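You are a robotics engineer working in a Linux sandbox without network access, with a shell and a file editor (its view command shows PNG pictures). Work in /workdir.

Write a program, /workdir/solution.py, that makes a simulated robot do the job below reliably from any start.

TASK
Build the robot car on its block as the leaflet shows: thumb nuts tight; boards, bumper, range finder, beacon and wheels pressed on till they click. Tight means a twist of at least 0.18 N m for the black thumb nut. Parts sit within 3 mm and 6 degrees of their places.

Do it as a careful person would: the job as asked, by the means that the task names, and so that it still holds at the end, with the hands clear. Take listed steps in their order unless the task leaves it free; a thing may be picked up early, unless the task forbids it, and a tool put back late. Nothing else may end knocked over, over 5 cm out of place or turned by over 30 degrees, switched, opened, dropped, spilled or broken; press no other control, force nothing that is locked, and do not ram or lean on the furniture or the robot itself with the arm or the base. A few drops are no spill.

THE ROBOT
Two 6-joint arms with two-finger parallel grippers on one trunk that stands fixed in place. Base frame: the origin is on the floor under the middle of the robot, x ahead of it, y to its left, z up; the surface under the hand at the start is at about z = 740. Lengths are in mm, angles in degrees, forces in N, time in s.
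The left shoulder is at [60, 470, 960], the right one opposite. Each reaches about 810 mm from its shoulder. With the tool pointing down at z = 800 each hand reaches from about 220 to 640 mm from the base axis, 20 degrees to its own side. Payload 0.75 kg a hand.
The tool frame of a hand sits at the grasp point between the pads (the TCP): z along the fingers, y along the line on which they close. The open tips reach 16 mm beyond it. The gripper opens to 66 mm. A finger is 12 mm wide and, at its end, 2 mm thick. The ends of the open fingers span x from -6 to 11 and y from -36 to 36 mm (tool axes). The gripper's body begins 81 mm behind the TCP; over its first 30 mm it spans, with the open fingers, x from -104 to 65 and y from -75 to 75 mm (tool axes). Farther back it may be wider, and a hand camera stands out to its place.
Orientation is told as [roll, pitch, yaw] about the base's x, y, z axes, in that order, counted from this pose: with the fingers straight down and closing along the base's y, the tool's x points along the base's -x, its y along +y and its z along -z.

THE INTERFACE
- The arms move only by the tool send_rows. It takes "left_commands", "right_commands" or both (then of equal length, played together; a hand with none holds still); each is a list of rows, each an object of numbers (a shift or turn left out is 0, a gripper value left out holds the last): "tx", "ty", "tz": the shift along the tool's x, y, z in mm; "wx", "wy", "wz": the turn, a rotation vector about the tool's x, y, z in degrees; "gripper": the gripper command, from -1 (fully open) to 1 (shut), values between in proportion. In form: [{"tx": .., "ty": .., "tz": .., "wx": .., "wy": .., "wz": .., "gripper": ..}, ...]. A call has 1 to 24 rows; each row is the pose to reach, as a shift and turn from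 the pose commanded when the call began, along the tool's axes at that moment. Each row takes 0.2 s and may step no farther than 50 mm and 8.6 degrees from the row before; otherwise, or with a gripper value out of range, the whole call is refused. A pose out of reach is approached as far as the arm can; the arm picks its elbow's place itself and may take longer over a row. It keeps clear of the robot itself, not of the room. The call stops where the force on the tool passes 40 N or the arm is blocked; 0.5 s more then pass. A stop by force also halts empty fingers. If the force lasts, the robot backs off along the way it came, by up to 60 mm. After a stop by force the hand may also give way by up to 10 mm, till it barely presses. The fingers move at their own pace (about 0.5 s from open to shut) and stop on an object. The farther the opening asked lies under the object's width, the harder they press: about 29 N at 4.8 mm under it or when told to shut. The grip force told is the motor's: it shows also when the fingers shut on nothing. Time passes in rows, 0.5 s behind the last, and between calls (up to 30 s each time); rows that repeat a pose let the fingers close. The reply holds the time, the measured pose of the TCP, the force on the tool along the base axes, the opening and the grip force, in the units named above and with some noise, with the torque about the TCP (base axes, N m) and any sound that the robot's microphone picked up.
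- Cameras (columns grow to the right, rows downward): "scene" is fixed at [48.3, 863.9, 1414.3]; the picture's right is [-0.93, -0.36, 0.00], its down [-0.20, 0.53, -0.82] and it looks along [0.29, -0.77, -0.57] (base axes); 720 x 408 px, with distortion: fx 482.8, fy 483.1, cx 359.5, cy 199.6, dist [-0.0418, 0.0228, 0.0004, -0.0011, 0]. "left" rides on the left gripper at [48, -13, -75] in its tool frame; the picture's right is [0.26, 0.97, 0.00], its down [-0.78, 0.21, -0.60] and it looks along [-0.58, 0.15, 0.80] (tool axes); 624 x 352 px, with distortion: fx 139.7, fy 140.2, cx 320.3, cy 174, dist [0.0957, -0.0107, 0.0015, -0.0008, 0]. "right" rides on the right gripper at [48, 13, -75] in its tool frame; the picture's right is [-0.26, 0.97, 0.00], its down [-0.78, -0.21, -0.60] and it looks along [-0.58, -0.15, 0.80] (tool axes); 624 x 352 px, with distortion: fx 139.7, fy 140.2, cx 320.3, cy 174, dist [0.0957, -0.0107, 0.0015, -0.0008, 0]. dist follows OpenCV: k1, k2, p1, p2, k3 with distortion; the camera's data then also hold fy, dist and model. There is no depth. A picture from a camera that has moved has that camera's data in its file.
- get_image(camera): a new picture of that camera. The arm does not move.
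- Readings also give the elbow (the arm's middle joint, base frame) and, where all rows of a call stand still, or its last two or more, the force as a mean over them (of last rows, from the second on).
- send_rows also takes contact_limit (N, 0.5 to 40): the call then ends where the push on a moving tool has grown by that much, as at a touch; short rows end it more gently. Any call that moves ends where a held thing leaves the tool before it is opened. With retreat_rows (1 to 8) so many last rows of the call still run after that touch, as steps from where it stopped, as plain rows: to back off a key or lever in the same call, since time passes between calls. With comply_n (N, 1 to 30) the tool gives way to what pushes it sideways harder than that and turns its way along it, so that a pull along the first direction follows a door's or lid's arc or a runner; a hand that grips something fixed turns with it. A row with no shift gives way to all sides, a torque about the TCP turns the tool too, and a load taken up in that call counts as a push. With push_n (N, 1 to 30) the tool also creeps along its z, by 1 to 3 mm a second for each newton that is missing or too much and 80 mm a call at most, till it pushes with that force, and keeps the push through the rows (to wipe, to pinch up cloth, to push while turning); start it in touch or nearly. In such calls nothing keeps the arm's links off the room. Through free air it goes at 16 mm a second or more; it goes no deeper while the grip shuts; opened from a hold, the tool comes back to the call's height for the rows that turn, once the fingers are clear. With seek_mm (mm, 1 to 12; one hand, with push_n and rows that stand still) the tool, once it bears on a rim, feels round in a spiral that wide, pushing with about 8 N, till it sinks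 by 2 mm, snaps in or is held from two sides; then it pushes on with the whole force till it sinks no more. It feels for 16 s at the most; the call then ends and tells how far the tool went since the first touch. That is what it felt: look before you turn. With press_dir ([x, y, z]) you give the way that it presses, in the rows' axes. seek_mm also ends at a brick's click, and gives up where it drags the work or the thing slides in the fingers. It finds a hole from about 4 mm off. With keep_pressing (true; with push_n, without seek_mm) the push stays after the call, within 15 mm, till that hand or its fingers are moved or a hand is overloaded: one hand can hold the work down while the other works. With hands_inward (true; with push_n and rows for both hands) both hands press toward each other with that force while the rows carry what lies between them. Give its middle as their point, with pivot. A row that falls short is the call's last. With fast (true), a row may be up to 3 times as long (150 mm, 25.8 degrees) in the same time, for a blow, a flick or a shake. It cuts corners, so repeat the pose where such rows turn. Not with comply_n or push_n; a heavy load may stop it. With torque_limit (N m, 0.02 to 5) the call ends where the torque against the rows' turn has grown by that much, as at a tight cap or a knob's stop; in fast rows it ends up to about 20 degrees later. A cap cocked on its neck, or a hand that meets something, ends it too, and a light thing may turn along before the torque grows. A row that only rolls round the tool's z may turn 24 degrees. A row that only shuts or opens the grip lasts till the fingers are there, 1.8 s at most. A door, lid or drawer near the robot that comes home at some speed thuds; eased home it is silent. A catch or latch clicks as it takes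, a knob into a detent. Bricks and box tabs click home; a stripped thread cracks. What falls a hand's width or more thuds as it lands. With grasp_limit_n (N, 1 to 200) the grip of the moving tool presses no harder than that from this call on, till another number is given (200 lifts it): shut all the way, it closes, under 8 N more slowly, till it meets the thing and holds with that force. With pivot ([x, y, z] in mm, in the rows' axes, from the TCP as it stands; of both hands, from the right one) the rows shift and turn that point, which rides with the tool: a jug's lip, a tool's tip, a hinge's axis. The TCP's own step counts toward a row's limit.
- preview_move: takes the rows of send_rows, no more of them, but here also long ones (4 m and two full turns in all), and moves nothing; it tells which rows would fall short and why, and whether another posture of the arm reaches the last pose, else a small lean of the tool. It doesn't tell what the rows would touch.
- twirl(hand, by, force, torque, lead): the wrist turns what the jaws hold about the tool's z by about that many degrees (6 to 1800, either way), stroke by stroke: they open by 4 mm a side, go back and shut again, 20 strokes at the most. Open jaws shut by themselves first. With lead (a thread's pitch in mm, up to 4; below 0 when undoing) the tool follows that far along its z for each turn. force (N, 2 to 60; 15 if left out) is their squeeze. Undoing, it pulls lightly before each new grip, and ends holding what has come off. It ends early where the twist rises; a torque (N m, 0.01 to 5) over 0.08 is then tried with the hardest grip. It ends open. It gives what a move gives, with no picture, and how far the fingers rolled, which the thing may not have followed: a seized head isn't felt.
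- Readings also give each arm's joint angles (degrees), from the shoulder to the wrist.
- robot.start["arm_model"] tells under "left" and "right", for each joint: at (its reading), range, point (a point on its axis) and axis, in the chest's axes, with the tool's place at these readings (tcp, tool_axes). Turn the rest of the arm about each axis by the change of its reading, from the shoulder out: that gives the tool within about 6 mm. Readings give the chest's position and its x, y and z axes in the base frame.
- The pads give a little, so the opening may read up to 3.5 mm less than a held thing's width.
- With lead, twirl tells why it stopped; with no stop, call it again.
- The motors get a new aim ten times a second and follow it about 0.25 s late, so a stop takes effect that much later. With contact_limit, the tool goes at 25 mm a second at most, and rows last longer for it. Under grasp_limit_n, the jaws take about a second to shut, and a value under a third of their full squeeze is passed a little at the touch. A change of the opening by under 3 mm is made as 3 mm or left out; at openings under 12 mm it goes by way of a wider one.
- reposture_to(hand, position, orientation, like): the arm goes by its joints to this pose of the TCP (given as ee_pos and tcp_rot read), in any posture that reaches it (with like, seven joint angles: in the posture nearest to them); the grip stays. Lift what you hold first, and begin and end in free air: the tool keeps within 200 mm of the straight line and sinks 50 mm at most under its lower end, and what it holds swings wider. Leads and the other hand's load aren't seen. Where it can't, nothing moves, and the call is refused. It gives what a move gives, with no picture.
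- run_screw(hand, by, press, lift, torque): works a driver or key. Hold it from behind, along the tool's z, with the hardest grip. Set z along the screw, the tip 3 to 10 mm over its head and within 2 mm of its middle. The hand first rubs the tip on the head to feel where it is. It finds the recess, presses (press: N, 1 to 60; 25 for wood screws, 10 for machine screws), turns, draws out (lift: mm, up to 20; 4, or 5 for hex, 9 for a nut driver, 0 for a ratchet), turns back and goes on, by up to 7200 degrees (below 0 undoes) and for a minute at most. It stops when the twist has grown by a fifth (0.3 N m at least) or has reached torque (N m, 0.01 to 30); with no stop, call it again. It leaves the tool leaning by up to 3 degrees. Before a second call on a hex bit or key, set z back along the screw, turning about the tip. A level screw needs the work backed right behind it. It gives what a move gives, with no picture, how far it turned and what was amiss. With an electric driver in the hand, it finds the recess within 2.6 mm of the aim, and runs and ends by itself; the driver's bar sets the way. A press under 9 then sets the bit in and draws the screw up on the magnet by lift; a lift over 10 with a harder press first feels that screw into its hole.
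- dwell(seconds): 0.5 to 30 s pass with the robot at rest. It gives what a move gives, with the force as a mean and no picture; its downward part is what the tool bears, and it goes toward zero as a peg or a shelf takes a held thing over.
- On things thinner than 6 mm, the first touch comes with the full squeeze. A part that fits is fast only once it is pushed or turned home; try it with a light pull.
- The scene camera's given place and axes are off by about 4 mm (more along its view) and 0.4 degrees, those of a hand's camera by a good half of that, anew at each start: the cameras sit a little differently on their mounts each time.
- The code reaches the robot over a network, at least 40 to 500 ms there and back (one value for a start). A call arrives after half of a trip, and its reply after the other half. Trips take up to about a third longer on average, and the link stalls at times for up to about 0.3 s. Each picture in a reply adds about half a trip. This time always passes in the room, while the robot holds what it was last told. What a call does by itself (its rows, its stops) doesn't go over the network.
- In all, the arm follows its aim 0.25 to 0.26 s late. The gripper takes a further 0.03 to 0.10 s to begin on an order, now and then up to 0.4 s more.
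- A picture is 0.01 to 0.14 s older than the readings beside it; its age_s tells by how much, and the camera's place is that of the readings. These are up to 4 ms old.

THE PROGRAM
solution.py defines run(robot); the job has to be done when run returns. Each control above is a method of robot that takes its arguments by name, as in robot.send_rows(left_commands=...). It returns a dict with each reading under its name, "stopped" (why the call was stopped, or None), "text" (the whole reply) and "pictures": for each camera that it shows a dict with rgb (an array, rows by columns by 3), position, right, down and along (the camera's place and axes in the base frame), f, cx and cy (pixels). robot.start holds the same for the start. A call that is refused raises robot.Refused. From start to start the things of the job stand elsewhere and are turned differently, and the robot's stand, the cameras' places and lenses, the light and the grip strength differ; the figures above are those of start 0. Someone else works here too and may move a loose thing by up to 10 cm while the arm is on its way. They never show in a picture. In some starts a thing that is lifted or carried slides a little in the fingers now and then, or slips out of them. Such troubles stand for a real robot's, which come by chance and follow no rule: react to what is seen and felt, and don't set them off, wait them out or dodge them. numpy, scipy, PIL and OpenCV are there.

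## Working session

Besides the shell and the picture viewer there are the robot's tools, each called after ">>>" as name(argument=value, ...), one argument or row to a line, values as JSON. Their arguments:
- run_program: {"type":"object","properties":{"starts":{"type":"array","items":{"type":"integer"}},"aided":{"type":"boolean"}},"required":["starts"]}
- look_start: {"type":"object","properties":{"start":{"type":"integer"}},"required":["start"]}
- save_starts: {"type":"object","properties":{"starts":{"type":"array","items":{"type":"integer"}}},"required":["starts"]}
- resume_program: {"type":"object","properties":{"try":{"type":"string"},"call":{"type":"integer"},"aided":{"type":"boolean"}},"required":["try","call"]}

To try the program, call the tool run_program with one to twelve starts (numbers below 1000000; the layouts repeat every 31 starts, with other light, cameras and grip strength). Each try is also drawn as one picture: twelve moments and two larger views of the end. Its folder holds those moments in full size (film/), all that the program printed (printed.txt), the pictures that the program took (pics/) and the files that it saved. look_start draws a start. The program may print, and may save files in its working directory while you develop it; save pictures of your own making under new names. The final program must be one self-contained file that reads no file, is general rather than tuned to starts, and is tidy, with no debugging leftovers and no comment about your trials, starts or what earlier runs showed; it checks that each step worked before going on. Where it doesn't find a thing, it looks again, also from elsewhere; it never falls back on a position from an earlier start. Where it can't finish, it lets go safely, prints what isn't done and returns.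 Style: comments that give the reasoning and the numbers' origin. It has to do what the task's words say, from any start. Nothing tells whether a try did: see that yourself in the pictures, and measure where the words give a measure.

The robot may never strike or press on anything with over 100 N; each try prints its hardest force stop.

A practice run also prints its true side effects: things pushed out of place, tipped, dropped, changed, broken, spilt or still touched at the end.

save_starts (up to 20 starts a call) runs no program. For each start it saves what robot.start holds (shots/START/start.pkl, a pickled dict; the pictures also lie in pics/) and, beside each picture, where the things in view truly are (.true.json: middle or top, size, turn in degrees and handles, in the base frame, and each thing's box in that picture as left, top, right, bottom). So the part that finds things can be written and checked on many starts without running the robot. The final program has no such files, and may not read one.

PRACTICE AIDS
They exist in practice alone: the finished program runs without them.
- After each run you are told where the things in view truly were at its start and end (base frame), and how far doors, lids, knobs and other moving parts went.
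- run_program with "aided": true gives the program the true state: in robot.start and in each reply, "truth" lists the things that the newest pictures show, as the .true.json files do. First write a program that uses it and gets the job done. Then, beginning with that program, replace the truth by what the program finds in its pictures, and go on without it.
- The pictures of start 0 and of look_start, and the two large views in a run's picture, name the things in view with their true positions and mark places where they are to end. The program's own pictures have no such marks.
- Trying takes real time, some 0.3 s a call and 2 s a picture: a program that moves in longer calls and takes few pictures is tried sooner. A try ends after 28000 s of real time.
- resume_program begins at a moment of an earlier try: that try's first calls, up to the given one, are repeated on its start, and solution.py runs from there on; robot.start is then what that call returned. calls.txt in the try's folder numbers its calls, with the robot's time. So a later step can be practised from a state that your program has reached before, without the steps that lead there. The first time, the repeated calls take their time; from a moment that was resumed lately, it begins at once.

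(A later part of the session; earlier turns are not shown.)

```bash
cd /workdir && cat src/j_build.py; cat dev/harness.py dev/lib.py tmp/full.py dev/s.sh dev/n.sh dev/build.py
```

```text
# ----------------------------------------------------------------------------------------------
# Building.
# ----------------------------------------------------------------------------------------------

# A part goes in from about 1 mm off, and the arm scatters by half of that.
PECKS = [(0, 0), (0, 0), *circle((0, 0), 1.1, 6)[[0, 3, 1, 4, 2, 5]], (0, 0), *circle((0, 0), 2.0, 9)[np.arange(9) * 4 % 9]]
TIGHT = 0.18            # N m, from the task


class Builder(Handler):

    def seat(self, part):
        """What goes on the deck goes where the deck really is."""
        on_deck = self.deck.fitted and part is not self.deck and part.seat[2, 3] == DECK_TOP
        return (self.deck.world() @ inverse(self.deck.seat) if on_deck else self.chassis.T) @ part.seat

    def install(self, part):
        """After any trouble the hand is freed and the part looked for anew."""
        for attempt in range(6):
            leg = None
            try:
                if attempt or not part.found:
                    self.look_for(part)
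                for _ in range(4):
                    leg = plan(self.arms, part, self.seat(part), self.obstacles(part))
                    note("leg", part.name, leg.arm.side, leg.cost, leg.last, "lean", [round(np.degrees(np.arccos(-(T @ leg.grip.T)[2, 2].clip(-1, 1)))) for T in (leg.start, leg.end)], apply(leg.grip.T, PINCH))
                    self.pick(part, leg)
                    if leg.last:
                        return self.insert(part, leg)
                    self.set_down(leg.arm, leg.end)
                    part.raised = 0.0
            except Failed as trouble:
                print(f"Trying again: {trouble}.")
                note("TROUBLE", trouble)
                if leg:
                    self.withdraw(leg)
        raise Failed(f"the {part.name} couldn't be fitted")

    def withdraw(self, leg):
        """Free the hand: a part that it still holds goes back to where it was taken from."""
        arm, part = leg.arm, leg.arm.held
        if part and arm.width > 5:
            try:
                self.go(arm, shifted(arm.tool.T, part.out * (part.entry + HOVER)), 0.25, free=False)
                return self.set_down(arm, leg.start)
            except Failed:
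                pass
        if arm.held:
            arm.held = part.attach(None)
        arm.grip(max(arm.width + RELEASE, leg.grip.opening))
        arm.follow(arm.line(backed(arm.tool.T, STANDOFF)), 0.4)

    def pecks(self, arm, seat, mouth=(0, 0, 0)):
        """Lower the held part again and again, each time a little beside, and yield where its mouth
        has got to. Sliding it about on the rim instead would drag the chassis along."""
        part = arm.held
        axes, entry = np.c_[X, np.cross(part.out, X), part.out], part.entry

        def above(height, beside=(0, 0)):
            return self.holding(arm, shifted(seat, axes @ (*beside, height)))

        def off():
            return (apply(part.world(), mouth) - apply(seat, mouth)) @ axes

        self.travel(arm, above(entry + HOVER))
        self.watch(arm)
        for count, beside in enumerate(PECKS):
            if not self.has_room(arm, shifted(seat, part.out * 3)):
                raise Failed(f"the {part.name} has slid too far in the jaws")
            self.go(arm, above(entry + 5, beside), 0.25)
            if count % 3 == 0:
                self.watch(arm, 0.4)
            self.go(arm, above(max(entry - 9, -2), beside), 0.1, free=False)
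            note("peck", np.array(beside), off())
            yield off()
            self.go(arm, above(entry + 10, off()[:2]), free=False)
        raise Failed(f"the {part.name} doesn't go in")

    def insert(self, part, leg):
        arm, seat = leg.arm, leg.end
        if part is self.deck:
            self.hinge(arm, seat)
        elif part.push:
            self.click_in(arm, seat)
        else:
            self.lower_in(arm, seat)
        self.let_go(arm, leg.grip.width + RELEASE, self.chassis)
        self.verify(arm, part)

    def lower_in(self, arm, seat):
        """Heights are known to 2.5 mm or so; a part is in once it is 4 mm under the rim."""
        part = arm.held
        floor = NUT_TRAVEL * ("nut" in part.name)
        for off in self.pecks(arm, seat):
            if off[2] < max(part.entry - 4, floor + 3.5):
                self.go(arm, self.holding(arm, shifted(seat, (*off[:2], floor - 3))), 0.2, free=False)
                height = part.world()[2, 3] - seat[2, 3]
                note("lowered", height)
                if height < floor + 4:
                    return

    def click_in(self, arm, seat):
        """The guides are too low to tell their rim from the catch for sure, but the click tells.
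        The part is pressed where it lands lower than it has so far, and now and then in any case."""
        part, clicks, rim = arm.held, arm.clicks, arm.held.entry + 0.3
        for count, off in enumerate(self.pecks(arm, seat)):
            if arm.clicks == clicks and (off[2] < rim - 1.3 or count % 4 == 3):
                self.press(arm, part.centre(), -part.out, part.push)
                rim = min(rim, off[2] + 0.6)
            if arm.clicks > clicks:
                return

    def press(self, arm, point, way, most):
        """Push ever harder till something clicks, then ease off."""
        start, last, clicks = arm.q.copy(), arm.q.copy(), arm.clicks
        for force in range(9, most + 1, 4):
            goal = start + arm.bearing(start, point, way * force)
            self.check(arm, arm.follow([last, goal], 0.3, free=False))
            last = goal
            note("press", force, extra_text(arm.reply), arm.reply[arm.side + "_contact_force"])
            if arm.clicks > clicks:
                break
        arm.follow([last, arm.q], 0.5, free=False)

    def hinge(self, arm, seat):
        """Thread the deck on the front stud with its rear end up, then swing that down on the other."""
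        deck, front = arm.held, seat @ flat(-75, 0, 0)

        def swung(rear_up, beside=0.0):
            return front @ step((0, 0, 0, 0, -np.degrees(rear_up / 150), np.degrees(beside / 150))) @ flat(75, 0, 0)

        off = next(off for off in self.pecks(arm, swung(10), (-75, 0, 0)) if off[2] < deck.entry - 4)
        off[2] = deck.entry - 7
        for beside in (0, 0, 1.2, -1.2, 0, 2.4, -2.4, 3.6, -3.6):
            self.go(arm, self.holding(arm, shifted(swung(11, beside), off)), 0.2, free=False)
            self.go(arm, self.holding(arm, shifted(swung(1, beside), off)), 0.1, free=False)
            self.watch(arm)
            rear = apply(inverse(seat) @ deck.world(), (75, 0, 0))
            note("swing", beside, rear, apply(inverse(seat) @ deck.world(), (-75, 0, 0)))
            if rear[2] < deck.entry - 2.5:
                return self.go(arm, self.holding(arm, shifted(seat, (*off[:2], -2.5))), 0.2, free=False)
        raise Failed("the deck doesn't go on the rear stud")

    def verify(self, arm, part):
        """Measure a part that was let go in its place, then note it as lying flat in its guides."""
        view, seat = arm.view(), shifted(self.seat(part), Z * NUT_TRAVEL * ("nut" in part.name))
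        part.expect((1.5, 1.5, 1.5, 2, 2, 2), pose(part.centre()))
        agreement = self.inspect(arm, part, view=view)
        note("placed", part.name, agreement, np.array(part.off(seat)))
        part.T = inverse(self.chassis.T) @ min(part.twins(seat), key=lambda T: norm(turn_of(inverse(T) @ part.world())))
        part.expect((0.7, 0.7, 0.3, 0.2, 0.2, 1.5), pose(part.centre()))
        self.inspect(arm, part, (4, 3), view)
        part.fitted = True

    def tighten(self, nut):
        way = stroke(self.arms, nut, self.chassis.T @ nut.seat, self.obstacles(nut))
        if way is None:
            raise Failed(f"no hand has room to turn the {nut.name}")
        for _ in range(3):
            try:
                return self.screw(nut, *way)
            except Failed as trouble:
                print(f"Trying again: {trouble}.")
                note("TROUBLE", trouble)
                self.withdraw(Leg(way[0], way[1], None, None, True, 0))
        raise Failed(f"the {nut.name} isn't tight")

    def screw(self, nut, arm, grip, yaws):
        """Run a nut down stroke by stroke, then turn on till the jaws slip, which they do at 0.4 N m or so."""
        seat = self.chassis.T @ nut.seat
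        opening, longest = grip.width + NUT_PLAY, yaws[0] - yaws[-1]
        height = min(nut.world()[2, 3] - seat[2, 3], NUT_TRAVEL + 1)
        note("stroke", arm.side, np.degrees(np.arccos(-grip.T[2, 2])), yaws[0], yaws[-1], height)

        def tools(span):
            """Aimed 1 mm low, so that the hand never lifts the car by the nut."""
            return np.array([seat @ flat(0, 0, height - 1, yaw) @ grip.T for yaw in yaws if yaw <= yaws[-1] + span])

        def measure():
            nut.T = shifted(nut.seat, Z * height)
            nut.expect((0.3, 0.3, 1, 0.3, 0.3, 0.1))
            self.inspect(arm, nut)
            return float(np.clip(nut.T[2, 3] - DECK_TOP, 0, NUT_TRAVEL + 1))

        def swing(span, width, pieces=1, **options):
            """Go back with open jaws, then clockwise. Returns the torque read after each piece."""
            path, twists = arm.joints(tools(span)), []
            back = arm.joints(tools(longest))[::-1]
            back = back[np.abs(back - arm.q).sum(1).argmin():len(path)]
            self.check(arm, arm.follow(np.vstack([arm.q, back[1:], path[0]]), width=opening))
            for piece in np.array_split(path[1:], pieces):
                stopped = arm.follow(np.vstack([arm.q, piece]), width=width, free=False, **options)
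                twists.append(np.nan if stopped else arm.reply[arm.side + "_wrist_torque"][2])
            note(span, stopped and stopped[:70], height, arm.width, np.array(twists), arm.miss(tools(span)[-1], PINCH))
            if arm.width < grip.width - 4:
                raise Failed(f"the jaws missed the {nut.name}")
            return np.array(twists)

        self.use(arm)
        self.travel(arm, backed(tools(0)[0], STANDOFF), opening)
        height = measure()
        arm.settle(tools(0)[0], (1.2, 1.2, 1.5), PINCH, 3)
        for count in range(1, 720 * int(NUT_TRAVEL) // longest + 3):
            if height > 0.4:
                span = min(longest, max(height * 360 - 100, 36))
                if np.isnan(swing(span, 0, **({"torque_limit": 0.15} if height < 3 else {}))[0]):
                    break
                height -= span / 360
                if count % (1 + 280 // longest) == 0:
                    height = measure()
        # The torque that is read holds the joints' friction; a stroke with open jaws tells how much.
        # The knurl makes the jaws' hold rise and fall every 30 degrees, so it is read thrice a stroke.
        friction, twists = swing(36, opening, 3), [0, 0]
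        while len(twists) < 900 // min(longest, 36) and sorted(twists)[-2] < 1.5 * TIGHT:
            height = max(height - 0.1, 0)
            twists.append(np.nan_to_num(swing(36, 0, 3) - friction).max())
        note("twists", np.array(twists))
        arm.follow([arm.aim, arm.q], 0.5, free=False)
        arm.grip(opening)
        self.go(arm, backed(arm.tool.T, STANDOFF))
        if sorted(twists)[-2] < TIGHT or measure() > 1.5:
            raise Failed(f"the {nut.name} didn't get tight")

    def build(self):
        self.find_all(self.survey())
        checkpoint(self, "found")  # dev
        self.assemble()

    def assemble(self):
        for part in self.parts:
            if not part.fitted:
                self.install(part)
                if "nut" in part.name:
                    self.tighten(part)
                checkpoint(self, part.name)  # dev
        for arm in self.arms:
            self.travel(arm, station(arm.side, *PARKED))
import pickle,time,os,sys
np.set_printoptions(suppress=True,linewidth=220,precision=2)
class Proxy:
    "counts and logs calls"
    def __init__(s,robot,n=0,verbose=False):
        s.robot,s.n,s.start,s.Refused,s.verbose,s.log=robot,n,robot.start,robot.Refused,verbose,open('log.txt','w')
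    def __getattr__(s,name):
        def call(**kw):
            r=getattr(s.robot,name)(**kw);s.n+=1
            a={k:(len(v) if k.endswith('commands') else v) for k,v in kw.items()}
            print('####',s.n,name,a,'\n',r.get('text'),file=s.log,flush=True)
            return r
        return call
def _cls(n): return globals()[n]
def _new(n): c=globals()[n];return c.__new__(c)
class _Named:
    pass
class Saver(pickle.Pickler):
    def persistent_id(s,o):
        if isinstance(o,Proxy): return 'robot'
        if (isinstance(o,type) or callable(o)) and globals().get(getattr(o,'__name__',''),None) is o and getattr(o,'__module__',None)==_cls.__module__: return 'g:'+o.__name__
class Loader(pickle.Unpickler):
    robot=None
    def persistent_load(s,p): return Loader.robot if p=='robot' else globals()[p[2:]]
def dump(o,f):
    with open(f,'wb') as h: Saver(h).dump(o)
def overlay(v,nodes,window=None,s=2,gamma=.75):
    window=window or (0,0,WIDTH,HEIGHT);l,t,r,b=window
    col,near,num,_=draw(v,nodes,window,s)
    im=cv2.resize(v.image[t:b,l:r],None,fx=s,fy=s,interpolation=cv2.INTER_CUBIC).clip(0,255);im=(255*(im/255)**gamma).astype(np.uint8)
    g=col.sum(2);e=np.zeros(g.shape,bool);e[:,1:]|=np.abs(np.diff(g,axis=1))>14;e[1:]|=np.abs(np.diff(g,axis=0))>14
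    im[e]=(0.5*im[e]+0.5*np.array([255,40,255])).astype(np.uint8);return im
def note(*a):
    print(*[f'{x:.2f}' if isinstance(x,(float,np.floating)) else x for x in a],flush=True,file=NOTES)
NOTES=open('notes.txt','a') if 'runs' in os.getcwd() else sys.stdout
SHOW=[0]
def debug(b,arm,view,nodes,part,agreement,before,was):
    n=getattr(arm.robot,'n',0);f=lambda v:'['+' '.join(f'{x:.1f}' for x in v)+']'
    ref=max((x for x in agreement if x is not part),key=lambda x:agreement[x][1])
    note(f'  #{n} see {agreement[part][0]:.2f}/{agreement[part][1]} {ref.name[:5]} {agreement[ref][0]:.2f} tool',f(step_of(inverse(before)@arm.tool.T)),'part',f(step_of(pose(-part.middle)@inverse(was)@part.T@pose(part.middle))))
    pickle.dump(dict(state(b),side=arm.side,part=part.name,image=view.image.astype(np.float16),extra=None),open(f'st{n}.pkl','wb'))
    l,t,r,bb=view.window([part],45)
    if r-l>8 and bb-t>8: cv2.imwrite(f'ov{n:04d}.jpg',overlay(view,nodes,(l,t,r,bb),3 if r-l<170 else 2)[...,::-1])
def state(b):
    nodes=[b.table,b.chassis,b.block,b.studs,b.leaflet,b.stand]+b.parts;nm=lambda n:None if n is None else n.name if n.name!='tool' else [a.side for a in b.arms if a.tool is n][0]
    plain=lambda o:{k:v for k,v in vars(o).items() if k in('T','found','fitted','raised','error','covariance','lag','lag_covariance','q','aim','width','balance','blur','told_mount','reply','clicked')}
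    S=dict(nodes={n.name:(plain(n),nm(n.parent)) for n in nodes},fixed=[n.name for n in b.fixed],unseen=[(n.name,n.T,[s.corners for s in n.solids]) for n in b.unseen[1:]],arms=[(plain(a),a.camera.T,nm(a.held)) for a in b.arms])
    for a in S['arms']: a[0]['reply']={k:v for k,v in a[0]['reply'].items() if k not in('pictures',)}
    return S
def restore(b,S):
    nodes={n.name:n for n in [b.table,b.chassis,b.block,b.studs,b.leaflet,b.stand]+b.parts};nodes.update({a.side:a.tool for a in b.arms});nodes[None]=None
    for k,(d,p) in S['nodes'].items(): vars(nodes[k]).update(d);nodes[k].parent=nodes[p]
    b.fixed=[nodes[k] for k in S['fixed']];b.unseen+=[Node(n,T,[Solid(c,DARK) for c in cs]) for n,T,cs in S['unseen']]
    for a,(d,C,h) in zip(b.arms,S['arms']): vars(a).update({k:v for k,v in d.items() if not k.startswith('lag') or d['lag'].ndim==1});a.camera.T=C;a.held=nodes[h];q=a.q;a.q=None;a.stand(q,a.width)
def checkpoint(b,what='',extra=None):
    n=b.arms[0].robot.n;S=state(b);S['extra']=extra;pickle.dump(S,open(f'cp{n}.pkl','wb'));note('== checkpoint',n,what)
def resumed(robot,run,n):
    import glob
    S=pickle.load(open(glob.glob(f'/workdir/runs/{run}*/cp{n}.pkl')[0],'rb'))
    robot=Proxy(robot,n);robot.start=pickle.load(open('/workdir/shots/0/start.pkl','rb'));b=Builder(robot);restore(b,S);b.extra=S['extra'];return b
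def truth_of(b,name):
    r=max((a.reply for a in b.arms),key=lambda r:r.get('time',0));t=r.get('truth') or []
    return [(x['centre'],x['yaw'],x.get('tilt')) for x in (t['things'] if isinstance(t,dict) else t) if name in x['name']]
_send=Arm.send
def send(a,aims,width=None,**kw):
    q0,a0=a.q.copy(),a.aim.copy();r=_send(a,aims,width,**kw)
    if 'runs' in os.getcwd():
        with open('moves.pkl','ab') as h: pickle.dump(dict(n=a.robot.n,side=a.side,q0=q0,a0=a0,aims=np.array(aims),q=a.q.copy(),lag=a.lag.copy(),F=a.reply[a.side+'_contact_force'],M=a.reply[a.side+'_wrist_torque'],t=a.reply['time'],held=a.held and a.held.name,stopped=r),h)
    return r
Arm.send=send
def moves(run):
    import glob
    o=[];h=open(glob.glob(f'/workdir/runs/{run}*')[0]+'/moves.pkl','rb')
    try:
        while 1: o.append(pickle.load(h))
    except EOFError: return o
def extra_text(r): return [l for l in r['text'].split('\n') if not l.startswith(('left_','right_','chest','time','left joints','right joints'))]
"offline: all of src in this namespace plus viewing helpers"
import glob,re,pickle,json,time,sys,os
P=lambda v:v
for f in sorted(glob.glob('/workdir/src/*.py')): exec(compile(open(f).read(),f,'exec'))
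exec(open('/workdir/dev/harness.py').read())
from PIL import Image
def load(f): return Loader(open(f,'rb')).load()
def label(im,t):
    im=np.ascontiguousarray(im);cv2.putText(im,str(t),(3,14),0,0.45,(255,255,0),1);return im
def sheet(ims,cols,fn='/workdir/tmp/a.png'):
    h=max(i.shape[0] for i in ims);w=max(i.shape[1] for i in ims);rows=-(-len(ims)//cols);o=np.zeros((rows*h,cols*w,3),np.uint8)
    for k,i in enumerate(ims): o[k//cols*h:k//cols*h+i.shape[0],k%cols*w:k%cols*w+i.shape[1]]=i
    Image.fromarray(o).save(fn)
def pictures(run,side=None):
    o=[]
    for f in sorted(glob.glob(f'{run}/pics/*.png')):
        n,s=os.path.basename(f)[:-4].split('_')[:2]
        if s=='scene' or (side and s!=side) or not os.path.exists(f[:-3]+'json'): continue
        p=json.load(open(f[:-3]+'json'));p['rgb']=np.array(Image.open(f).convert('RGB'));p['side']=s;p['n']=int(n);o.append(p)
    return o
def start_of(k):
    class R: start=pickle.load(open(f'/workdir/shots/{k}/start.pkl','rb'))
    return R
def see(a,p,w=66): a.stand(backward(a.side,camera_pose(p)@inverse(a.told_mount)),w)
def ovs(run,ns=None,cols=4,size=300):
    run=glob.glob(f'/workdir/runs/{run}*')[0];fs=sorted(glob.glob(run+'/ov*.jpg'));fs=[f for f in fs if ns is None or int(f[-8:-4]) in ns];ims=[]
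    for f in fs:
        im=np.array(Image.open(f));k=size/max(im.shape[:2]);ims.append(label(cv2.resize(im,None,fx=k,fy=k,interpolation=cv2.INTER_AREA),f[-8:-4]))
    sheet(ims,cols)
def offline(run,n):
    class R: start=Refused=None
    os.chdir('/workdir/tmp');b=resumed(R(),run,n);os.chdir('/workdir');return b
def why(b,p,end=True,top=3):
    obs=b.obstacles(p);ghost=Node('ghost',np.eye(4),p.solids)
    for a in b.arms:
        rows=[]
        for T in p.twins(b.seat(p) if end else p.world())[::3 if p.period==0 else 1]:
            tools=T@np.array([g.T for g in p.grips]);c=strain(a,tools,p.entry+HOVER if end else LIFT);ghost.T=T
            for k in np.nonzero(np.isfinite(c))[0]:
                g=p.grips[k];pts,m=hand_points(min(g.opening,g.width+RELEASE) if end else g.opening)
                sw=np.vstack([apply(backed(tools[k],by),pts) for by in (0,20,STANDOFF)])
                r=[(clearance([o],sw,np.tile(m,3),4.),o.name) for o in obs]+[(clearance([ghost],sw,0,4.),'own')]
                rows.append((min(r),np.degrees(np.arccos(-tools[k][2,2].clip(-1,1))),tools[k][2,0]>0,apply(g.T,PINCH),c[k]))
        rows.sort(key=lambda r:-r[0][0]);print(' ',p.name,'end' if end else 'start',a.side,len(rows),' '.join(f'[{r[0][0]:.1f} {r[0][1]} lean{r[1]:.0f} up{int(r[2])} {r[3].round()} c{r[4]:.1f}]' for r in rows[:top]))
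def shot(run,n):
    "Builder and View as they were at debug picture n"
    S=pickle.load(open(glob.glob(f'/workdir/runs/{run}*/st{n}.pkl')[0],'rb'))
    class R: start=pickle.load(open('/workdir/shots/0/start.pkl','rb'))
    b=Builder(R());restore(b,S);a=[x for x in b.arms if x.side==S['side']][0]
    v=a.view(R.start['pictures'][a.side]);v.image=S['image'].astype(np.float32);return b,a,v,b.part(S['part'])
def zoom(v,nodes,c,h,size=330,edges=True):
    T=v.camera.world();z=c-T[:3,3];z/=norm(z);x=np.cross(T[:3,1],z);x/=norm(x);y=np.cross(z,x)
    a=(np.arange(size)-size/2+.5)/size*2*h;A,B=np.meshgrid(a,a);uv=v.pixels(c+A[...,None]*x+B[...,None]*y).astype(np.float32)
    im=(255*(cv2.remap(v.image,uv,None,cv2.INTER_CUBIC).clip(0,255)/255)**.7).astype(np.uint8)
    l,t=np.maximum(uv.reshape(-1,2).min(0).astype(int)-2,0);r,b=np.minimum(uv.reshape(-1,2).max(0).astype(int)+3,(WIDTH,HEIGHT));col=draw(v,nodes,(l,t,r,b),4)[0]
    col=cv2.remap(col,(uv-np.float32([l,t])+.5)*4-.5,None,cv2.INTER_LINEAR).clip(0,255).astype(np.uint8)
    if edges: g=cv2.Canny(col,10,24)>0;im[g&(np.indices(g.shape).sum(0)%4<2)]=(255,0,255)
    return im
def dry(b):
    "make sends only record"
    b.sent=[]
    for a in b.arms:
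        def snd(aims,width=None,a=a,**k):
            b.sent.append((a.side,a.aim.copy(),np.array(aims)));a.aim=np.array(aims[-1]);a.stand(a.aim.copy(),a.width if width is None else width)
        a.send=snd
    return b
def shots(pat,name,held=None,fitted=False):
    o=[]
    for f in sorted(glob.glob(f'/workdir/runs/{pat}*/st*.pkl')):
        S=pickle.load(open(f,'rb'))
        if name in S['part'] and held in (None,any(a[2] for a in S['arms'])): o.append((f.split('/')[-2],int(f.split('st')[-1][:-4])))
    return o
def drawn(v,nodes,c,h,size=330):
    w=copy.copy(v);w.image=soften(draw(v,nodes)[0],2,.6);return zoom(w,[],c,h,size,False)
def run(robot):
    b=Builder(Proxy(robot))
    try: b.build();note('DONE')
    except Failed as e: note('FAILED',e);print('FAILED',e)
#!/bin/bash
# summary of the runs with this prefix (default: newest)
p=${1:-$(ls /workdir/runs | tail -1 | cut -c1-3)}
for d in /workdir/runs/${p}*; do echo "== $(basename $d) $(grep checkpoint $d/notes.txt | tail -1)"; grep -E "TROUBLE|FAILED|DONE|SLID|^room|^travel|^twists|FLIP" $d/notes.txt | cut -c1-140
awk '/^peck/{n++} /^placed/{printf "%s:%d ", substr($2,1,5), n; n=0} END{print ""}' $d/notes.txt; done
#!/bin/bash
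# notes of the newest (or given) run
d=$(ls -d /workdir/runs/${1}* | tail -1); cut -c1-${2:-170} $d/notes.txt; tail -5 $d/printed.txt 2>/dev/null | cut -c1-200
"""python dev/build.py [dev script]: joins src/* into solution.py; with a script, appends the dev harness and it."""
import glob,re,sys
s=''.join(open(f).read() for f in sorted(glob.glob('/workdir/src/*.py')))
s=re.sub(r'\bP\((-?[\d.]+)\)',r'\1',s)
if len(sys.argv)>1: s+='\n\n'+open('/workdir/dev/harness.py').read()+'\n\n'+open(sys.argv[1]).read()
compile(s,'solution.py','exec');open('/workdir/solution.py','w').write(s);print(len(s.splitlines()),'lines')
```

```bash
cd /workdir && grep -n "checkpoint" runs/045_start5/notes.txt | tail -3; awk '/checkpoint 802/{f=1} f' runs/045_start5/notes.txt | cut -c1-190 | head -70; tail -8 runs/045_start5/printed.txt | cut -c1-200
```

```text
485:== checkpoint 720 battery
509:== checkpoint 762 beacon
535:== checkpoint 802 range finder
== checkpoint 802 range finder
leg left wheel left 4.57 True lean [12, 24] [ 0.  0. 27.]
there? left wheel 0.86 else 0.65 0.86 0.09 0.06
  #804 see 0.74/81 block 0.42 tool [-0.3 0.2 0.1 -0.0 0.0 -0.0] part [0.3 0.2 -0.1 0.0 -0.0 0.0]
  #806 see 0.64/92 block 0.36 tool [0.1 0.0 0.0 0.0 0.0 0.0] part [-0.1 -0.1 0.1 -0.1 -0.0 -0.3]
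gripping left wheel [-0.02  0.74  0.39]
width 25.70 25.40
  #814 see 0.64/94 block 0.38 tool [0.0 0.2 0.2 -0.0 0.0 0.0] part [1.3 0.1 -0.1 0.1 -1.7 -0.2]
  #816 see 0.71/92 contr 0.19 tool [-0.7 0.2 0.8 -0.1 -0.0 -0.0] part [-0.1 0.0 -0.1 0.1 0.3 -0.0]
  #818 see 0.71/94 contr 0.20 tool [-0.0 0.0 0.2 -0.0 -0.0 -0.0] part [0.0 0.0 -0.0 0.0 0.0 -0.0]
peck [0 0] [0.78 1.12 0.88]
TROUBLE the left arm was stopped (stopped in row 11 (left hand): the arm was blocked; the commanded pose is now the measured one)
glance left 0.07 [-0.16 -0.24 -0.1   0.01  0.02 -0.04]
glance left 0.15 [-0.45  0.62 -0.14 -0.05 -0.04  0.  ]
glance left 0.20 [ 0.64  0.38 -0.52 -0.05  0.02 -0.1 ]
seek left wheel 0 0.69 0.17 [590. 115. 772.]
seek left wheel 0 0.56 0.13 [605.  97. 772.]
seek left wheel 0 0.50 0.12 [572. 114. 772.]
    self.look_for(part)
    ~~~~~~~~~~~~~^^^^^^
  File "solution.py", line 1685, in look_for
    agreement, fitted = self.judge(part, T, evidence)
                        ~~~~~~~~~~^^^^^^^^^^^^^^^^^^^
  File "solution.py", line 1368, in judge
    return max(fits, key=lambda f: f[0])
ValueError: max() iterable argument is empty
```

```bash
cd /workdir && awk '/^#### 81[7-9]|^#### 82[0-9]/{f=1} /^#### 83[0-9]/{f=0} f' runs/045_start5/log.txt | grep -E "^####|stopped|heard|left_ee_pos|left_contact|left_grip_w|right_contact|left_joint" | cut -c1-200 | head -70; grep -n "stopped" runs/045_start5/log.txt | cut -c1-250
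```

```text
#### 817 send_rows {'left_commands': 3} 
left_ee_pos: [575.6, 133.0, 831.6]
left_contact_force: [-9.2, 6.4, 2.6]
left_grip_width: 25.7
left_joint angles: [37.2, 49.3, 0.0, 59.0, -15.4, 53.9, 43.8]
right_contact_force: [1.3, 0.9, 0.1]
#### 818 get_image {'camera': 'left'} 
#### 819 send_rows {'left_commands': 9} 
left_ee_pos: [575.2, 121.8, 829.9]
left_contact_force: [-13.5, 12.3, 2.7]
left_grip_width: 25.7
left_joint angles: [38.2, 51.5, 0.0, 55.0, -15.8, 56.3, 44.5]
right_contact_force: [1.3, 0.0, -0.9]
#### 820 send_rows {'left_commands': 11} 
left_ee_pos: [576.7, 121.1, 831.1]
left_contact_force: [-2.8, 2.5, -0.1]
left_grip_width: 25.8
left_joint angles: [37.2, 51.3, 0.0, 54.9, -11.9, 55.8, 42.5]
right_contact_force: [0.9, 0.4, 0.2]
heard: snap
stopped in row 11 (left hand): the arm was blocked; the commanded pose is now the measured one
#### 821 reposture_to {'hand': 'left', 'position': [581.1519888605635, 117.00408971785218, 850.0305978629264], 'orientation': [-4.567280616462444, -22.37430127945051, 1.305134203145185], 'like': [37.2
left_ee_pos: [576.6, 121.1, 831.2]
left_contact_force: [-8.9, 6.4, -3.9]
left_grip_width: 25.8
left_joint angles: [37.2, 51.3, 0.0, 54.9, -11.9, 55.8, 42.5]
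right_contact_force: [1.4, 0.8, -0.3]
#### 822 send_rows {'left_commands': 7} 
left_ee_pos: [574.3, 123.8, 830.2]
left_contact_force: [-12.0, 8.3, -3.2]
left_grip_width: 25.8
left_joint angles: [36.9, 49.3, 0.0, 59.2, -11.8, 51.7, 42.7]
right_contact_force: [0.7, -1.1, 0.2]
stopped in row 6 (left hand): the force on the tool passed its limit at 40 N (the readings are from after the stop); the commanded pose is now the measured one
#### 823 reposture_to {'hand': 'left', 'position': [578.8984922210077, 119.6241154836087, 848.8682099982308], 'orientation': [-6.062027416972786, -23.360123469710295, 1.514357473486903], 'like': [36.9
left_ee_pos: [574.4, 123.6, 830.2]
left_contact_force: [-1.3, 2.4, -2.0]
left_grip_width: 25.8
left_joint angles: [36.9, 49.4, 0.0, 59.0, -11.8, 51.9, 42.7]
right_contact_force: [0.4, 0.2, 0.0]
#### 824 send_rows {'left_commands': 1} 
left_ee_pos: [574.6, 124.0, 830.2]
left_contact_force: [-3.1, 1.6, -0.3]
left_grip_width: 39.8
left_joint angles: [36.9, 49.4, 0.0, 59.0, -11.8, 52.0, 42.7]
right_contact_force: [0.3, 0.2, -0.1]
#### 825 send_rows {'left_commands': 8} 
left_ee_pos: [557.7, 125.3, 872.5]
left_contact_force: [17.1, -12.1, -4.3]
left_grip_width: 39.8
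left_joint angles: [37.9, 43.1, 0.0, 62.4, -11.8, 55.2, 43.1]
right_contact_force: [0.2, -0.2, -0.6]
#### 826 send_rows {'left_commands': 16} 
left_ee_pos: [574.8, 172.3, 924.4]
left_contact_force: [-3.7, 2.6, -0.2]
left_grip_width: 65.8
left_joint angles: [29.7, 46.7, 0.0, 43.7, 1.0, 79.4, 104.7]
right_contact_force: [0.0, 0.3, -1.0]
#### 827 get_image {'camera': 'left'} 
#### 828 send_rows {'left_commands': 21} 
left_ee_pos: [581.1, 128.4, 934.6]
left_contact_force: [-21.2, 13.7, -4.3]
left_grip_width: 65.8
left_joint angles: [33.0, 51.3, 0.0, 33.7, 0.7, 79.6, -1.6]
right_contact_force: [0.8, -0.1, 0.0]
#### 829 get_image {'camera': 'left'} 
5205:stopped in row 17 (left hand): the torque grew by the amount asked; the commanded pose is now the measured one
9601:stopped in row 2 (right hand): the force on the tool passed its limit at 40 N (the readings are from after the stop); the commanded pose is now the measured one
10109:stopped in row 6 (right hand): the force on the tool passed its limit at 40 N (the readings are from after the stop); the commanded pose is now the measured one
10639:stopped in row 4 (right hand): the force on the tool passed its limit at 43 N (the readings are from after the stop); the commanded pose is now the measured one
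13807:stopped in row 11 (left hand): the arm was blocked; the commanded pose is now the measured one
13851:stopped in row 6 (left hand): the force on the tool passed its limit at 40 N (the readings are from after the stop); the commanded pose is now the measured one
```

```bash
cd /workdir && for l in 9601 10109 10639; do head -$l runs/045_start5/log.txt | grep "^####" | tail -1 | cut -c1-120; done; awk '/checkpoint .* front nut/{f=1} /checkpoint .* rear nut/{f=0} f' runs/045_start5/notes.txt | cut -c1-170 | grep -v " see " | head -90
```

```text
#### 563 send_rows {'right_commands': 6} 
#### 595 send_rows {'right_commands': 6} 
#### 628 send_rows {'right_commands': 6} 
== checkpoint 355 front nut
leg rear nut right 7.89 True lean [48, 48] [ 0.  0. 10.]
there? rear nut 0.77 else 0.49 0.77 0.09 0.01
gripping rear nut [-0.6  -0.92 -0.05]
width 24.10 25.40
peck [0 0] [-0.01 -0.02  6.02]
lowered 5.92
placed rear nut 0.64 [0.22 0.44]
stroke left 42.00 -352 -392 5.45
40 None 5.23 24.30 [0.03] [-0.21  0.25  0.43]
40 None 5.11 24.80 [0.05] [-0.11 -0.14  0.91]
40 None 5.00 24.50 [0.07] [-0.03  0.08  0.34]
40 None 4.89 24.50 [-0.06] [ 0.42 -0.2  -0.1 ]
40 None 4.78 24.80 [0.05] [-0.22  1.06 -1.34]
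40 None 4.67 24.50 [0.06] [0.36 0.03 0.3 ]
40 None 4.56 24.50 [0.1] [-0.31  0.16  0.56]
40 None 4.45 24.80 [0.02] [-0.79  0.21 -0.06]
40 None 4.47 24.50 [0.06] [ 0.92 -0.13  0.26]
40 None 4.36 24.50 [0.06] [-0.31  0.48  0.52]
40 None 4.25 24.70 [0.05] [0.35 0.32 0.54]
40 None 4.14 24.30 [0.03] [ 0.6  -0.14 -0.44]
40 None 4.03 24.70 [-0.06] [ 0.44 -0.09 -0.38]
40 None 3.92 24.70 [0.07] [ 0.45 -0.07  0.92]
40 None 3.81 24.30 [0.05] [-0.82  0.39 -0.39]
40 None 3.70 24.70 [0.02] [ 0.27 -0.09  0.2 ]
40 None 3.51 24.70 [0.06] [ 0.54 -0.24 -0.87]
40 None 3.40 24.30 [0.04] [0.07 0.56 0.22]
40 None 3.28 24.80 [-0.03] [ 0.06 -0.04  1.72]
40 None 3.17 24.50 [0.06] [-0.47  0.47 -1.13]
40 None 3.06 24.30 [0.03] [-0.25  0.28 -0.32]
40 None 2.95 24.80 [0.05] [ 0.04  0.66 -0.23]
40 None 2.84 24.50 [0.02] [-0.46  0.44 -0.66]
40 None 2.73 24.50 [0.07] [0.86 0.38 0.77]
40 None 2.49 24.80 [0.09] [-1.    0.99  0.07]
40 None 2.38 24.50 [0.07] [0.17 0.49 0.38]
40 None 2.27 24.50 [0.03] [0.28 0.67 0.44]
40 None 2.16 24.80 [0.05] [0.2  0.55 0.84]
40 None 2.05 24.30 [0.09] [ 0.44  0.64 -0.67]
40 None 1.94 24.50 [0.07] [-0.76  0.88 -0.12]
40 None 1.83 24.80 [0.04] [-0.18  0.13  0.71]
40 None 1.72 24.30 [0.07] [ 0.48  0.31 -0.47]
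40 None 1.72 24.70 [0.03] [-0.73  0.9  -0.52]
40 None 1.61 24.70 [0.06] [-0.63  1.42  0.46]
40 None 1.50 24.30 [0.07] [-0.31  0.46 -1.03]
40 None 1.39 24.70 [-0.05] [0.65 0.43 1.3 ]
40 None 1.27 24.70 [-0.02] [-0.34  0.72 -0.47]
40 None 1.16 24.30 [0.04] [0.18 0.07 0.54]
40 None 1.05 24.80 [0.03] [ 0.43 -0.28  0.51]
40 None 0.94 24.50 [0.06] [-0.72  0.97 -1.2 ]
40 None 0.83 24.50 [0.03] [-0.7   1.06  0.48]
40 None 0.72 24.80 [0.06] [-0.04  0.43  0.55]
40 None 0.61 24.50 [0.12] [-0.72  0.74 -0.61]
40 None 0.50 24.50 [0.08] [0.23 0.74 0.11]
36 None 0.39 31.50 [ 0.17  0.08 -0.02] [ 0.34 -0.65  3.58]
36 None 0.29 24.70 [0.18 0.11 0.1 ] [-0.46  0.2  -0.29]
36 None 0.19 24.80 [0.13 0.09 0.06] [-0.31  0.53 -0.12]
36 None 0.09 24.70 [0.15 0.14 0.06] [-0.26  0.75  0.51]
36 None 0 24.30 [ 0.19  0.13 -0.01] [-0.2   0.16  0.2 ]
36 None 0 24.50 [0.19 0.14 0.04] [-0.43  0.59 -0.62]
36 None 0 24.70 [0.18 0.08 0.07] [-0.25  0.56 -1.13]
36 None 0 24.80 [0.19 0.12 0.05] [ 0.7  -0.03  2.16]
36 None 0 24.70 [0.19 0.22 0.07] [-0.78  0.5  -0.9 ]
36 None 0 24.30 [0.16 0.16 0.08] [-0.02  0.62  0.94]
36 None 0 24.50 [0.2  0.15 0.09] [-0.16  0.64  0.36]
36 None 0 24.50 [0.23 0.2  0.09] [-0.75  1.22 -1.99]
36 None 0 24.50 [0.22 0.22 0.16] [0.23 0.45 0.42]
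36 None 0 24.30 [0.22 0.22 0.14] [0.46 0.11 1.49]
36 None 0 24.30 [0.27 0.28 0.26] [-0.06  1.37 -1.11]
36 None 0 24.70 [0.38 0.35 0.41] [0.33 0.93 0.74]
twists [0.   0.   0.12 0.08 0.08 0.05 0.06 0.09 0.07 0.14 0.1  0.11 0.12 0.18 0.16 0.28 0.43]
```

```bash
cd /workdir && awk '/checkpoint .* rear nut/{f=1} /checkpoint .* battery/{f=0} f' runs/045_start5/notes.txt | cut -c1-170 | head -90; awk '/^#### 562 /{f=1} /^#### 566 /{f=0} f' runs/045_start5/log.txt | grep -E "^####|stopped|heard|right_ee_pos|right_contact|right_grip_w" | cut -c1-160
```

```text
== checkpoint 540 rear nut
leg controller board right 11.03 True lean [48, 48] [  0. -20.   6.]
there? controller board 0.57 else 0.28 0.57 0.07 0.06
  #544 see 0.55/201 block 0.36 tool [0.0 0.0 -0.3 0.1 -0.0 -0.0] part [0.1 0.3 -0.1 -0.1 -0.0 0.2]
  #546 see 0.48/226 block 0.40 tool [0.1 0.1 0.0 0.0 0.0 0.0] part [0.4 -0.1 0.0 -0.0 0.0 -0.2]
gripping controller board [-1.06  0.72 -0.47]
width 58.80 60.60
  #554 see 0.38/229 block 0.40 tool [-0.0 0.0 -0.1 0.0 0.0 0.0] part [0.2 0.0 -0.1 -0.8 0.0 -0.0]
  #556 see 0.39/295 deck 0.49 tool [-0.2 0.0 -0.8 0.1 0.1 0.2] part [0.1 -0.0 0.3 0.5 -0.1 0.1]
  #558 see 0.39/287 deck 0.43 tool [-0.0 -0.1 0.0 0.0 0.0 0.0] part [-0.0 0.0 0.0 -0.0 -0.0 0.0]
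peck [0 0] [0.14 0.18 1.24]
press 9 [] [-3.3, 0.7, 16.4]
press 13 [] [15.4, 18.8, 19.9]
press 17 [] [10.1, 16.4, 27.1]
TROUBLE the right arm was stopped (stopped in row 2 (right hand): the force on the tool passed its limit at 40 N (the readings are from after the stop); the commanded pos
  #567 see 0.31/314 block 0.41 tool [0.0 -0.1 -0.3 0.1 -0.0 0.0] part [-0.1 -0.6 0.8 3.3 0.1 -0.2]
  #571 see 0.51/222 block 0.34 tool [0.0 0.0 -0.1 0.0 -0.0 0.0] part [0.0 0.1 -0.1 -0.1 0.0 0.3]
glance right 0.18 [-0.09  0.19 -0.53 -0.   -0.06  0.06]
glance right 0.15 [-0.17 -0.17 -0.28  0.   -0.09  0.06]
glance right 0.00 [0. 0. 0. 0. 0. 0.]
seek controller board 0 0.62 0.69 [ 309. -241.  750.]
seek controller board 0 0.39 0.13 [ 296. -238.  750.]
seek controller board 0 0.34 0.19 [ 308. -253.  750.]
seek controller board 1 0.42 0.29 [ 309. -241.  749.]
seek controller board 1 0.19 0.08 [ 316. -230.  749.]
seek controller board 1 0.18 0.06 [ 300. -238.  749.]
leg controller board right 11.10 True lean [48, 48] [  0. -20.   6.]
there? controller board 0.56 else 0.28 0.54 0.42 0.05
  #580 see 0.52/208 block 0.36 tool [0.0 0.1 -0.1 0.1 0.0 -0.0] part [-0.1 -0.0 -0.0 -0.0 0.0 0.2]
  #582 see 0.47/230 block 0.41 tool [0.1 0.0 -0.0 0.0 0.0 0.0] part [0.3 -0.2 0.0 -0.0 0.0 -0.3]
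gripping controller board [ 0.19  0.26 -0.85]
width 58.80 60.60
  #587 see 0.37/234 block 0.41 tool [0.1 -0.1 -0.1 0.0 0.0 0.0] part [0.3 0.0 -0.0 -1.1 0.1 -0.1]
  #589 see 0.39/305 deck 0.48 tool [-1.0 -1.0 -0.0 0.2 0.0 0.1] part [0.1 -0.0 0.5 0.9 0.0 -0.0]
  #591 see 0.37/290 deck 0.41 tool [0.0 -0.1 0.1 0.0 0.1 0.0] part [0.0 0.0 0.0 -0.1 -0.0 0.0]
peck [0 0] [-0.29  0.48  1.38]
press 9 ['stops so far: 1, the hardest at 40 N'] [11.7, 15.0, 13.5]
press 13 ['stops so far: 1, the hardest at 40 N'] [21.0, 22.4, 20.9]
TROUBLE the right arm was stopped (stopped in row 6 (right hand): the force on the tool passed its limit at 40 N (the readings are from after the stop); the commanded pos
  #599 see 0.32/323 block 0.41 tool [0.0 -0.1 -0.2 0.1 0.0 0.0] part [-0.0 -0.7 0.3 3.0 0.4 -0.3]
  #603 see 0.51/221 block 0.36 tool [0.0 0.1 -0.0 0.0 0.0 0.0] part [0.6 1.1 -0.0 -0.1 0.0 0.5]
glance right 0.18 [ 0.12  0.3  -0.36 -0.05 -0.04  0.11]
glance right 0.16 [-0.2  -0.08 -0.35 -0.02 -0.11  0.04]
glance right 0.00 [0. 0. 0. 0. 0. 0.]
seek controller board 0 0.61 0.70 [ 310. -240.  750.]
seek controller board 0 0.39 0.12 [ 299. -238.  750.]
seek controller board 0 0.35 0.31 [ 322. -252.  750.]
seek controller board 1 0.41 0.29 [ 311. -240.  749.]
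seek controller board 1 0.19 0.07 [ 317. -230.  749.]
seek controller board 1 0.18 0.06 [ 303. -238.  749.]
leg controller board right 11.10 True lean [48, 48] [  0. -20.   6.]
there? controller board 0.56 else 0.28 0.32 2.45 2.64
  #612 see 0.53/205 block 0.36 tool [0.0 0.0 -0.2 0.1 -0.0 -0.0] part [0.1 0.1 -0.0 -0.1 -0.0 0.0]
  #614 see 0.46/226 block 0.42 tool [0.2 0.0 0.1 0.0 -0.0 0.0] part [0.0 0.0 0.1 -0.1 0.0 -0.1]
gripping controller board [-0.64  0.33 -0.73]
width 58.80 60.60
  #619 see 0.39/233 block 0.40 tool [-0.0 0.0 0.0 -0.0 0.0 0.0] part [0.3 0.1 0.2 -1.2 0.1 -0.1]
  #621 see 0.41/300 deck 0.48 tool [-0.9 -0.9 0.3 0.1 0.0 0.0] part [0.1 0.1 0.4 0.8 0.1 -0.0]
  #623 see 0.38/292 deck 0.43 tool [-0.0 -0.0 0.0 0.0 0.1 0.0] part [0.0 0.0 0.1 -0.0 -0.0 0.0]
peck [0 0] [-0.4   0.61  1.37]
press 9 ['stops so far: 2, the hardest at 40 N'] [2.6, 7.7, 12.7]
press 13 ['stops so far: 2, the hardest at 40 N'] [21.9, 22.6, 19.1]
press 17 ['stops so far: 2, the hardest at 40 N'] [-5.8, 5.8, 24.2]
TROUBLE the right arm was stopped (stopped in row 4 (right hand): the force on the tool passed its limit at 43 N (the readings are from after the stop); the commanded pos
  #632 see 0.31/320 block 0.41 tool [0.1 -0.0 -0.2 0.0 0.0 0.0] part [0.0 -0.6 0.3 3.2 0.3 -0.2]
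  #636 see 0.49/219 block 0.37 tool [0.1 -0.0 0.0 0.0 0.0 -0.0] part [-0.0 1.1 0.0 -0.1 -0.0 0.5]
glance right 0.19 [ 0.04  0.35 -0.34 -0.04 -0.03  0.08]
glance right 0.15 [-0.13 -0.03 -0.25 -0.01 -0.08  0.02]
glance right 0.00 [0. 0. 0. 0. 0. 0.]
seek controller board 0 0.63 0.70 [ 311. -240.  750.]
seek controller board 0 0.39 0.09 [ 299. -236.  750.]
seek controller board 0 0.34 0.20 [ 310. -252.  750.]
seek controller board 1 0.42 0.29 [ 311. -240.  749.]
seek controller board 1 0.24 0.07 [ 304. -234.  749.]
seek controller board 1 0.23 0.09 [ 302. -245.  749.]
leg controller board right 11.10 True lean [48, 48] [  0. -20.   6.]
there? controller board 0.57 else 0.29 0.40 0.56 0.82
  #645 see 0.51/206 block 0.35 tool [0.0 -0.0 -0.1 0.1 -0.0 -0.0] part [0.1 0.0 0.0 -0.1 -0.0 -0.1]
  #647 see 0.46/222 block 0.40 tool [0.1 0.0 0.0 -0.0 0.0 0.0] part [0.3 0.4 0.1 -0.0 0.0 -0.1]
gripping controller board [-0.01  0.33 -0.63]
width 58.80 60.60
  #654 see 0.38/236 block 0.40 tool [-0.1 -0.0 -0.1 0.0 0.0 -0.0] part [0.2 0.0 -0.2 -1.0 -0.0 -0.0]
  #656 see 0.38/305 deck 0.48 tool [-1.0 -0.9 0.2 0.1 -0.0 -0.0] part [0.1 -0.2 0.5 0.8 -0.1 0.1]
  #658 see 0.37/290 deck 0.41 tool [-0.1 -0.0 0.0 -0.0 0.0 -0.0] part [0.0 0.0 0.1 -0.0 0.0 -0.0]
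peck [0 0] [0.82 1.32 1.41]
press 9 ['heard: snap', 'stops so far: 3, the hardest at 43 N'] [8.1, 10.0, 13.8]
  #664 see 0.48/243 deck 0.55 tool [-0.3 -0.3 0.0 0.1 0.0 0.0] part [-0.5 -0.7 -1.9 2.5 1.1 0.5]
placed controller board 0.48 [1.04 0.68]
  #664 see 0.48/248 deck 0.55 tool [-0.0 0.0 0.0 0.0 0.0 0.0] part [-0.1 0.9 0.4 -0.1 -0.0 0.4]
== checkpoint 664 controller board
#### 562 send_rows {'right_commands': 6} 
right_ee_pos: [540.0, 20.1, 850.1]
right_contact_force: [10.1, 16.4, 27.1]
right_grip_width: 58.8
#### 563 send_rows {'right_commands': 6} 
right_ee_pos: [539.9, 20.9, 852.0]
right_contact_force: [-8.8, -5.7, -0.2]
right_grip_width: 58.8
stopped in row 2 (right hand): the force on the tool passed its limit at 40 N (the readings are from after the stop); the commanded pose is now the measured one
#### 564 reposture_to {'hand': 'right', 'position': [541.9651579122917, 23.97628127779683, 875.5894110074745], 'orientation': [-5.809714754871471, -45.891074917
right_ee_pos: [540.0, 21.0, 851.9]
right_contact_force: [21.8, 15.6, -3.2]
right_grip_width: 58.8
#### 565 send_rows {'right_commands': 6} 
right_ee_pos: [539.0, 20.6, 874.0]
right_contact_force: [13.2, 9.9, -6.6]
right_grip_width: 58.8
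```

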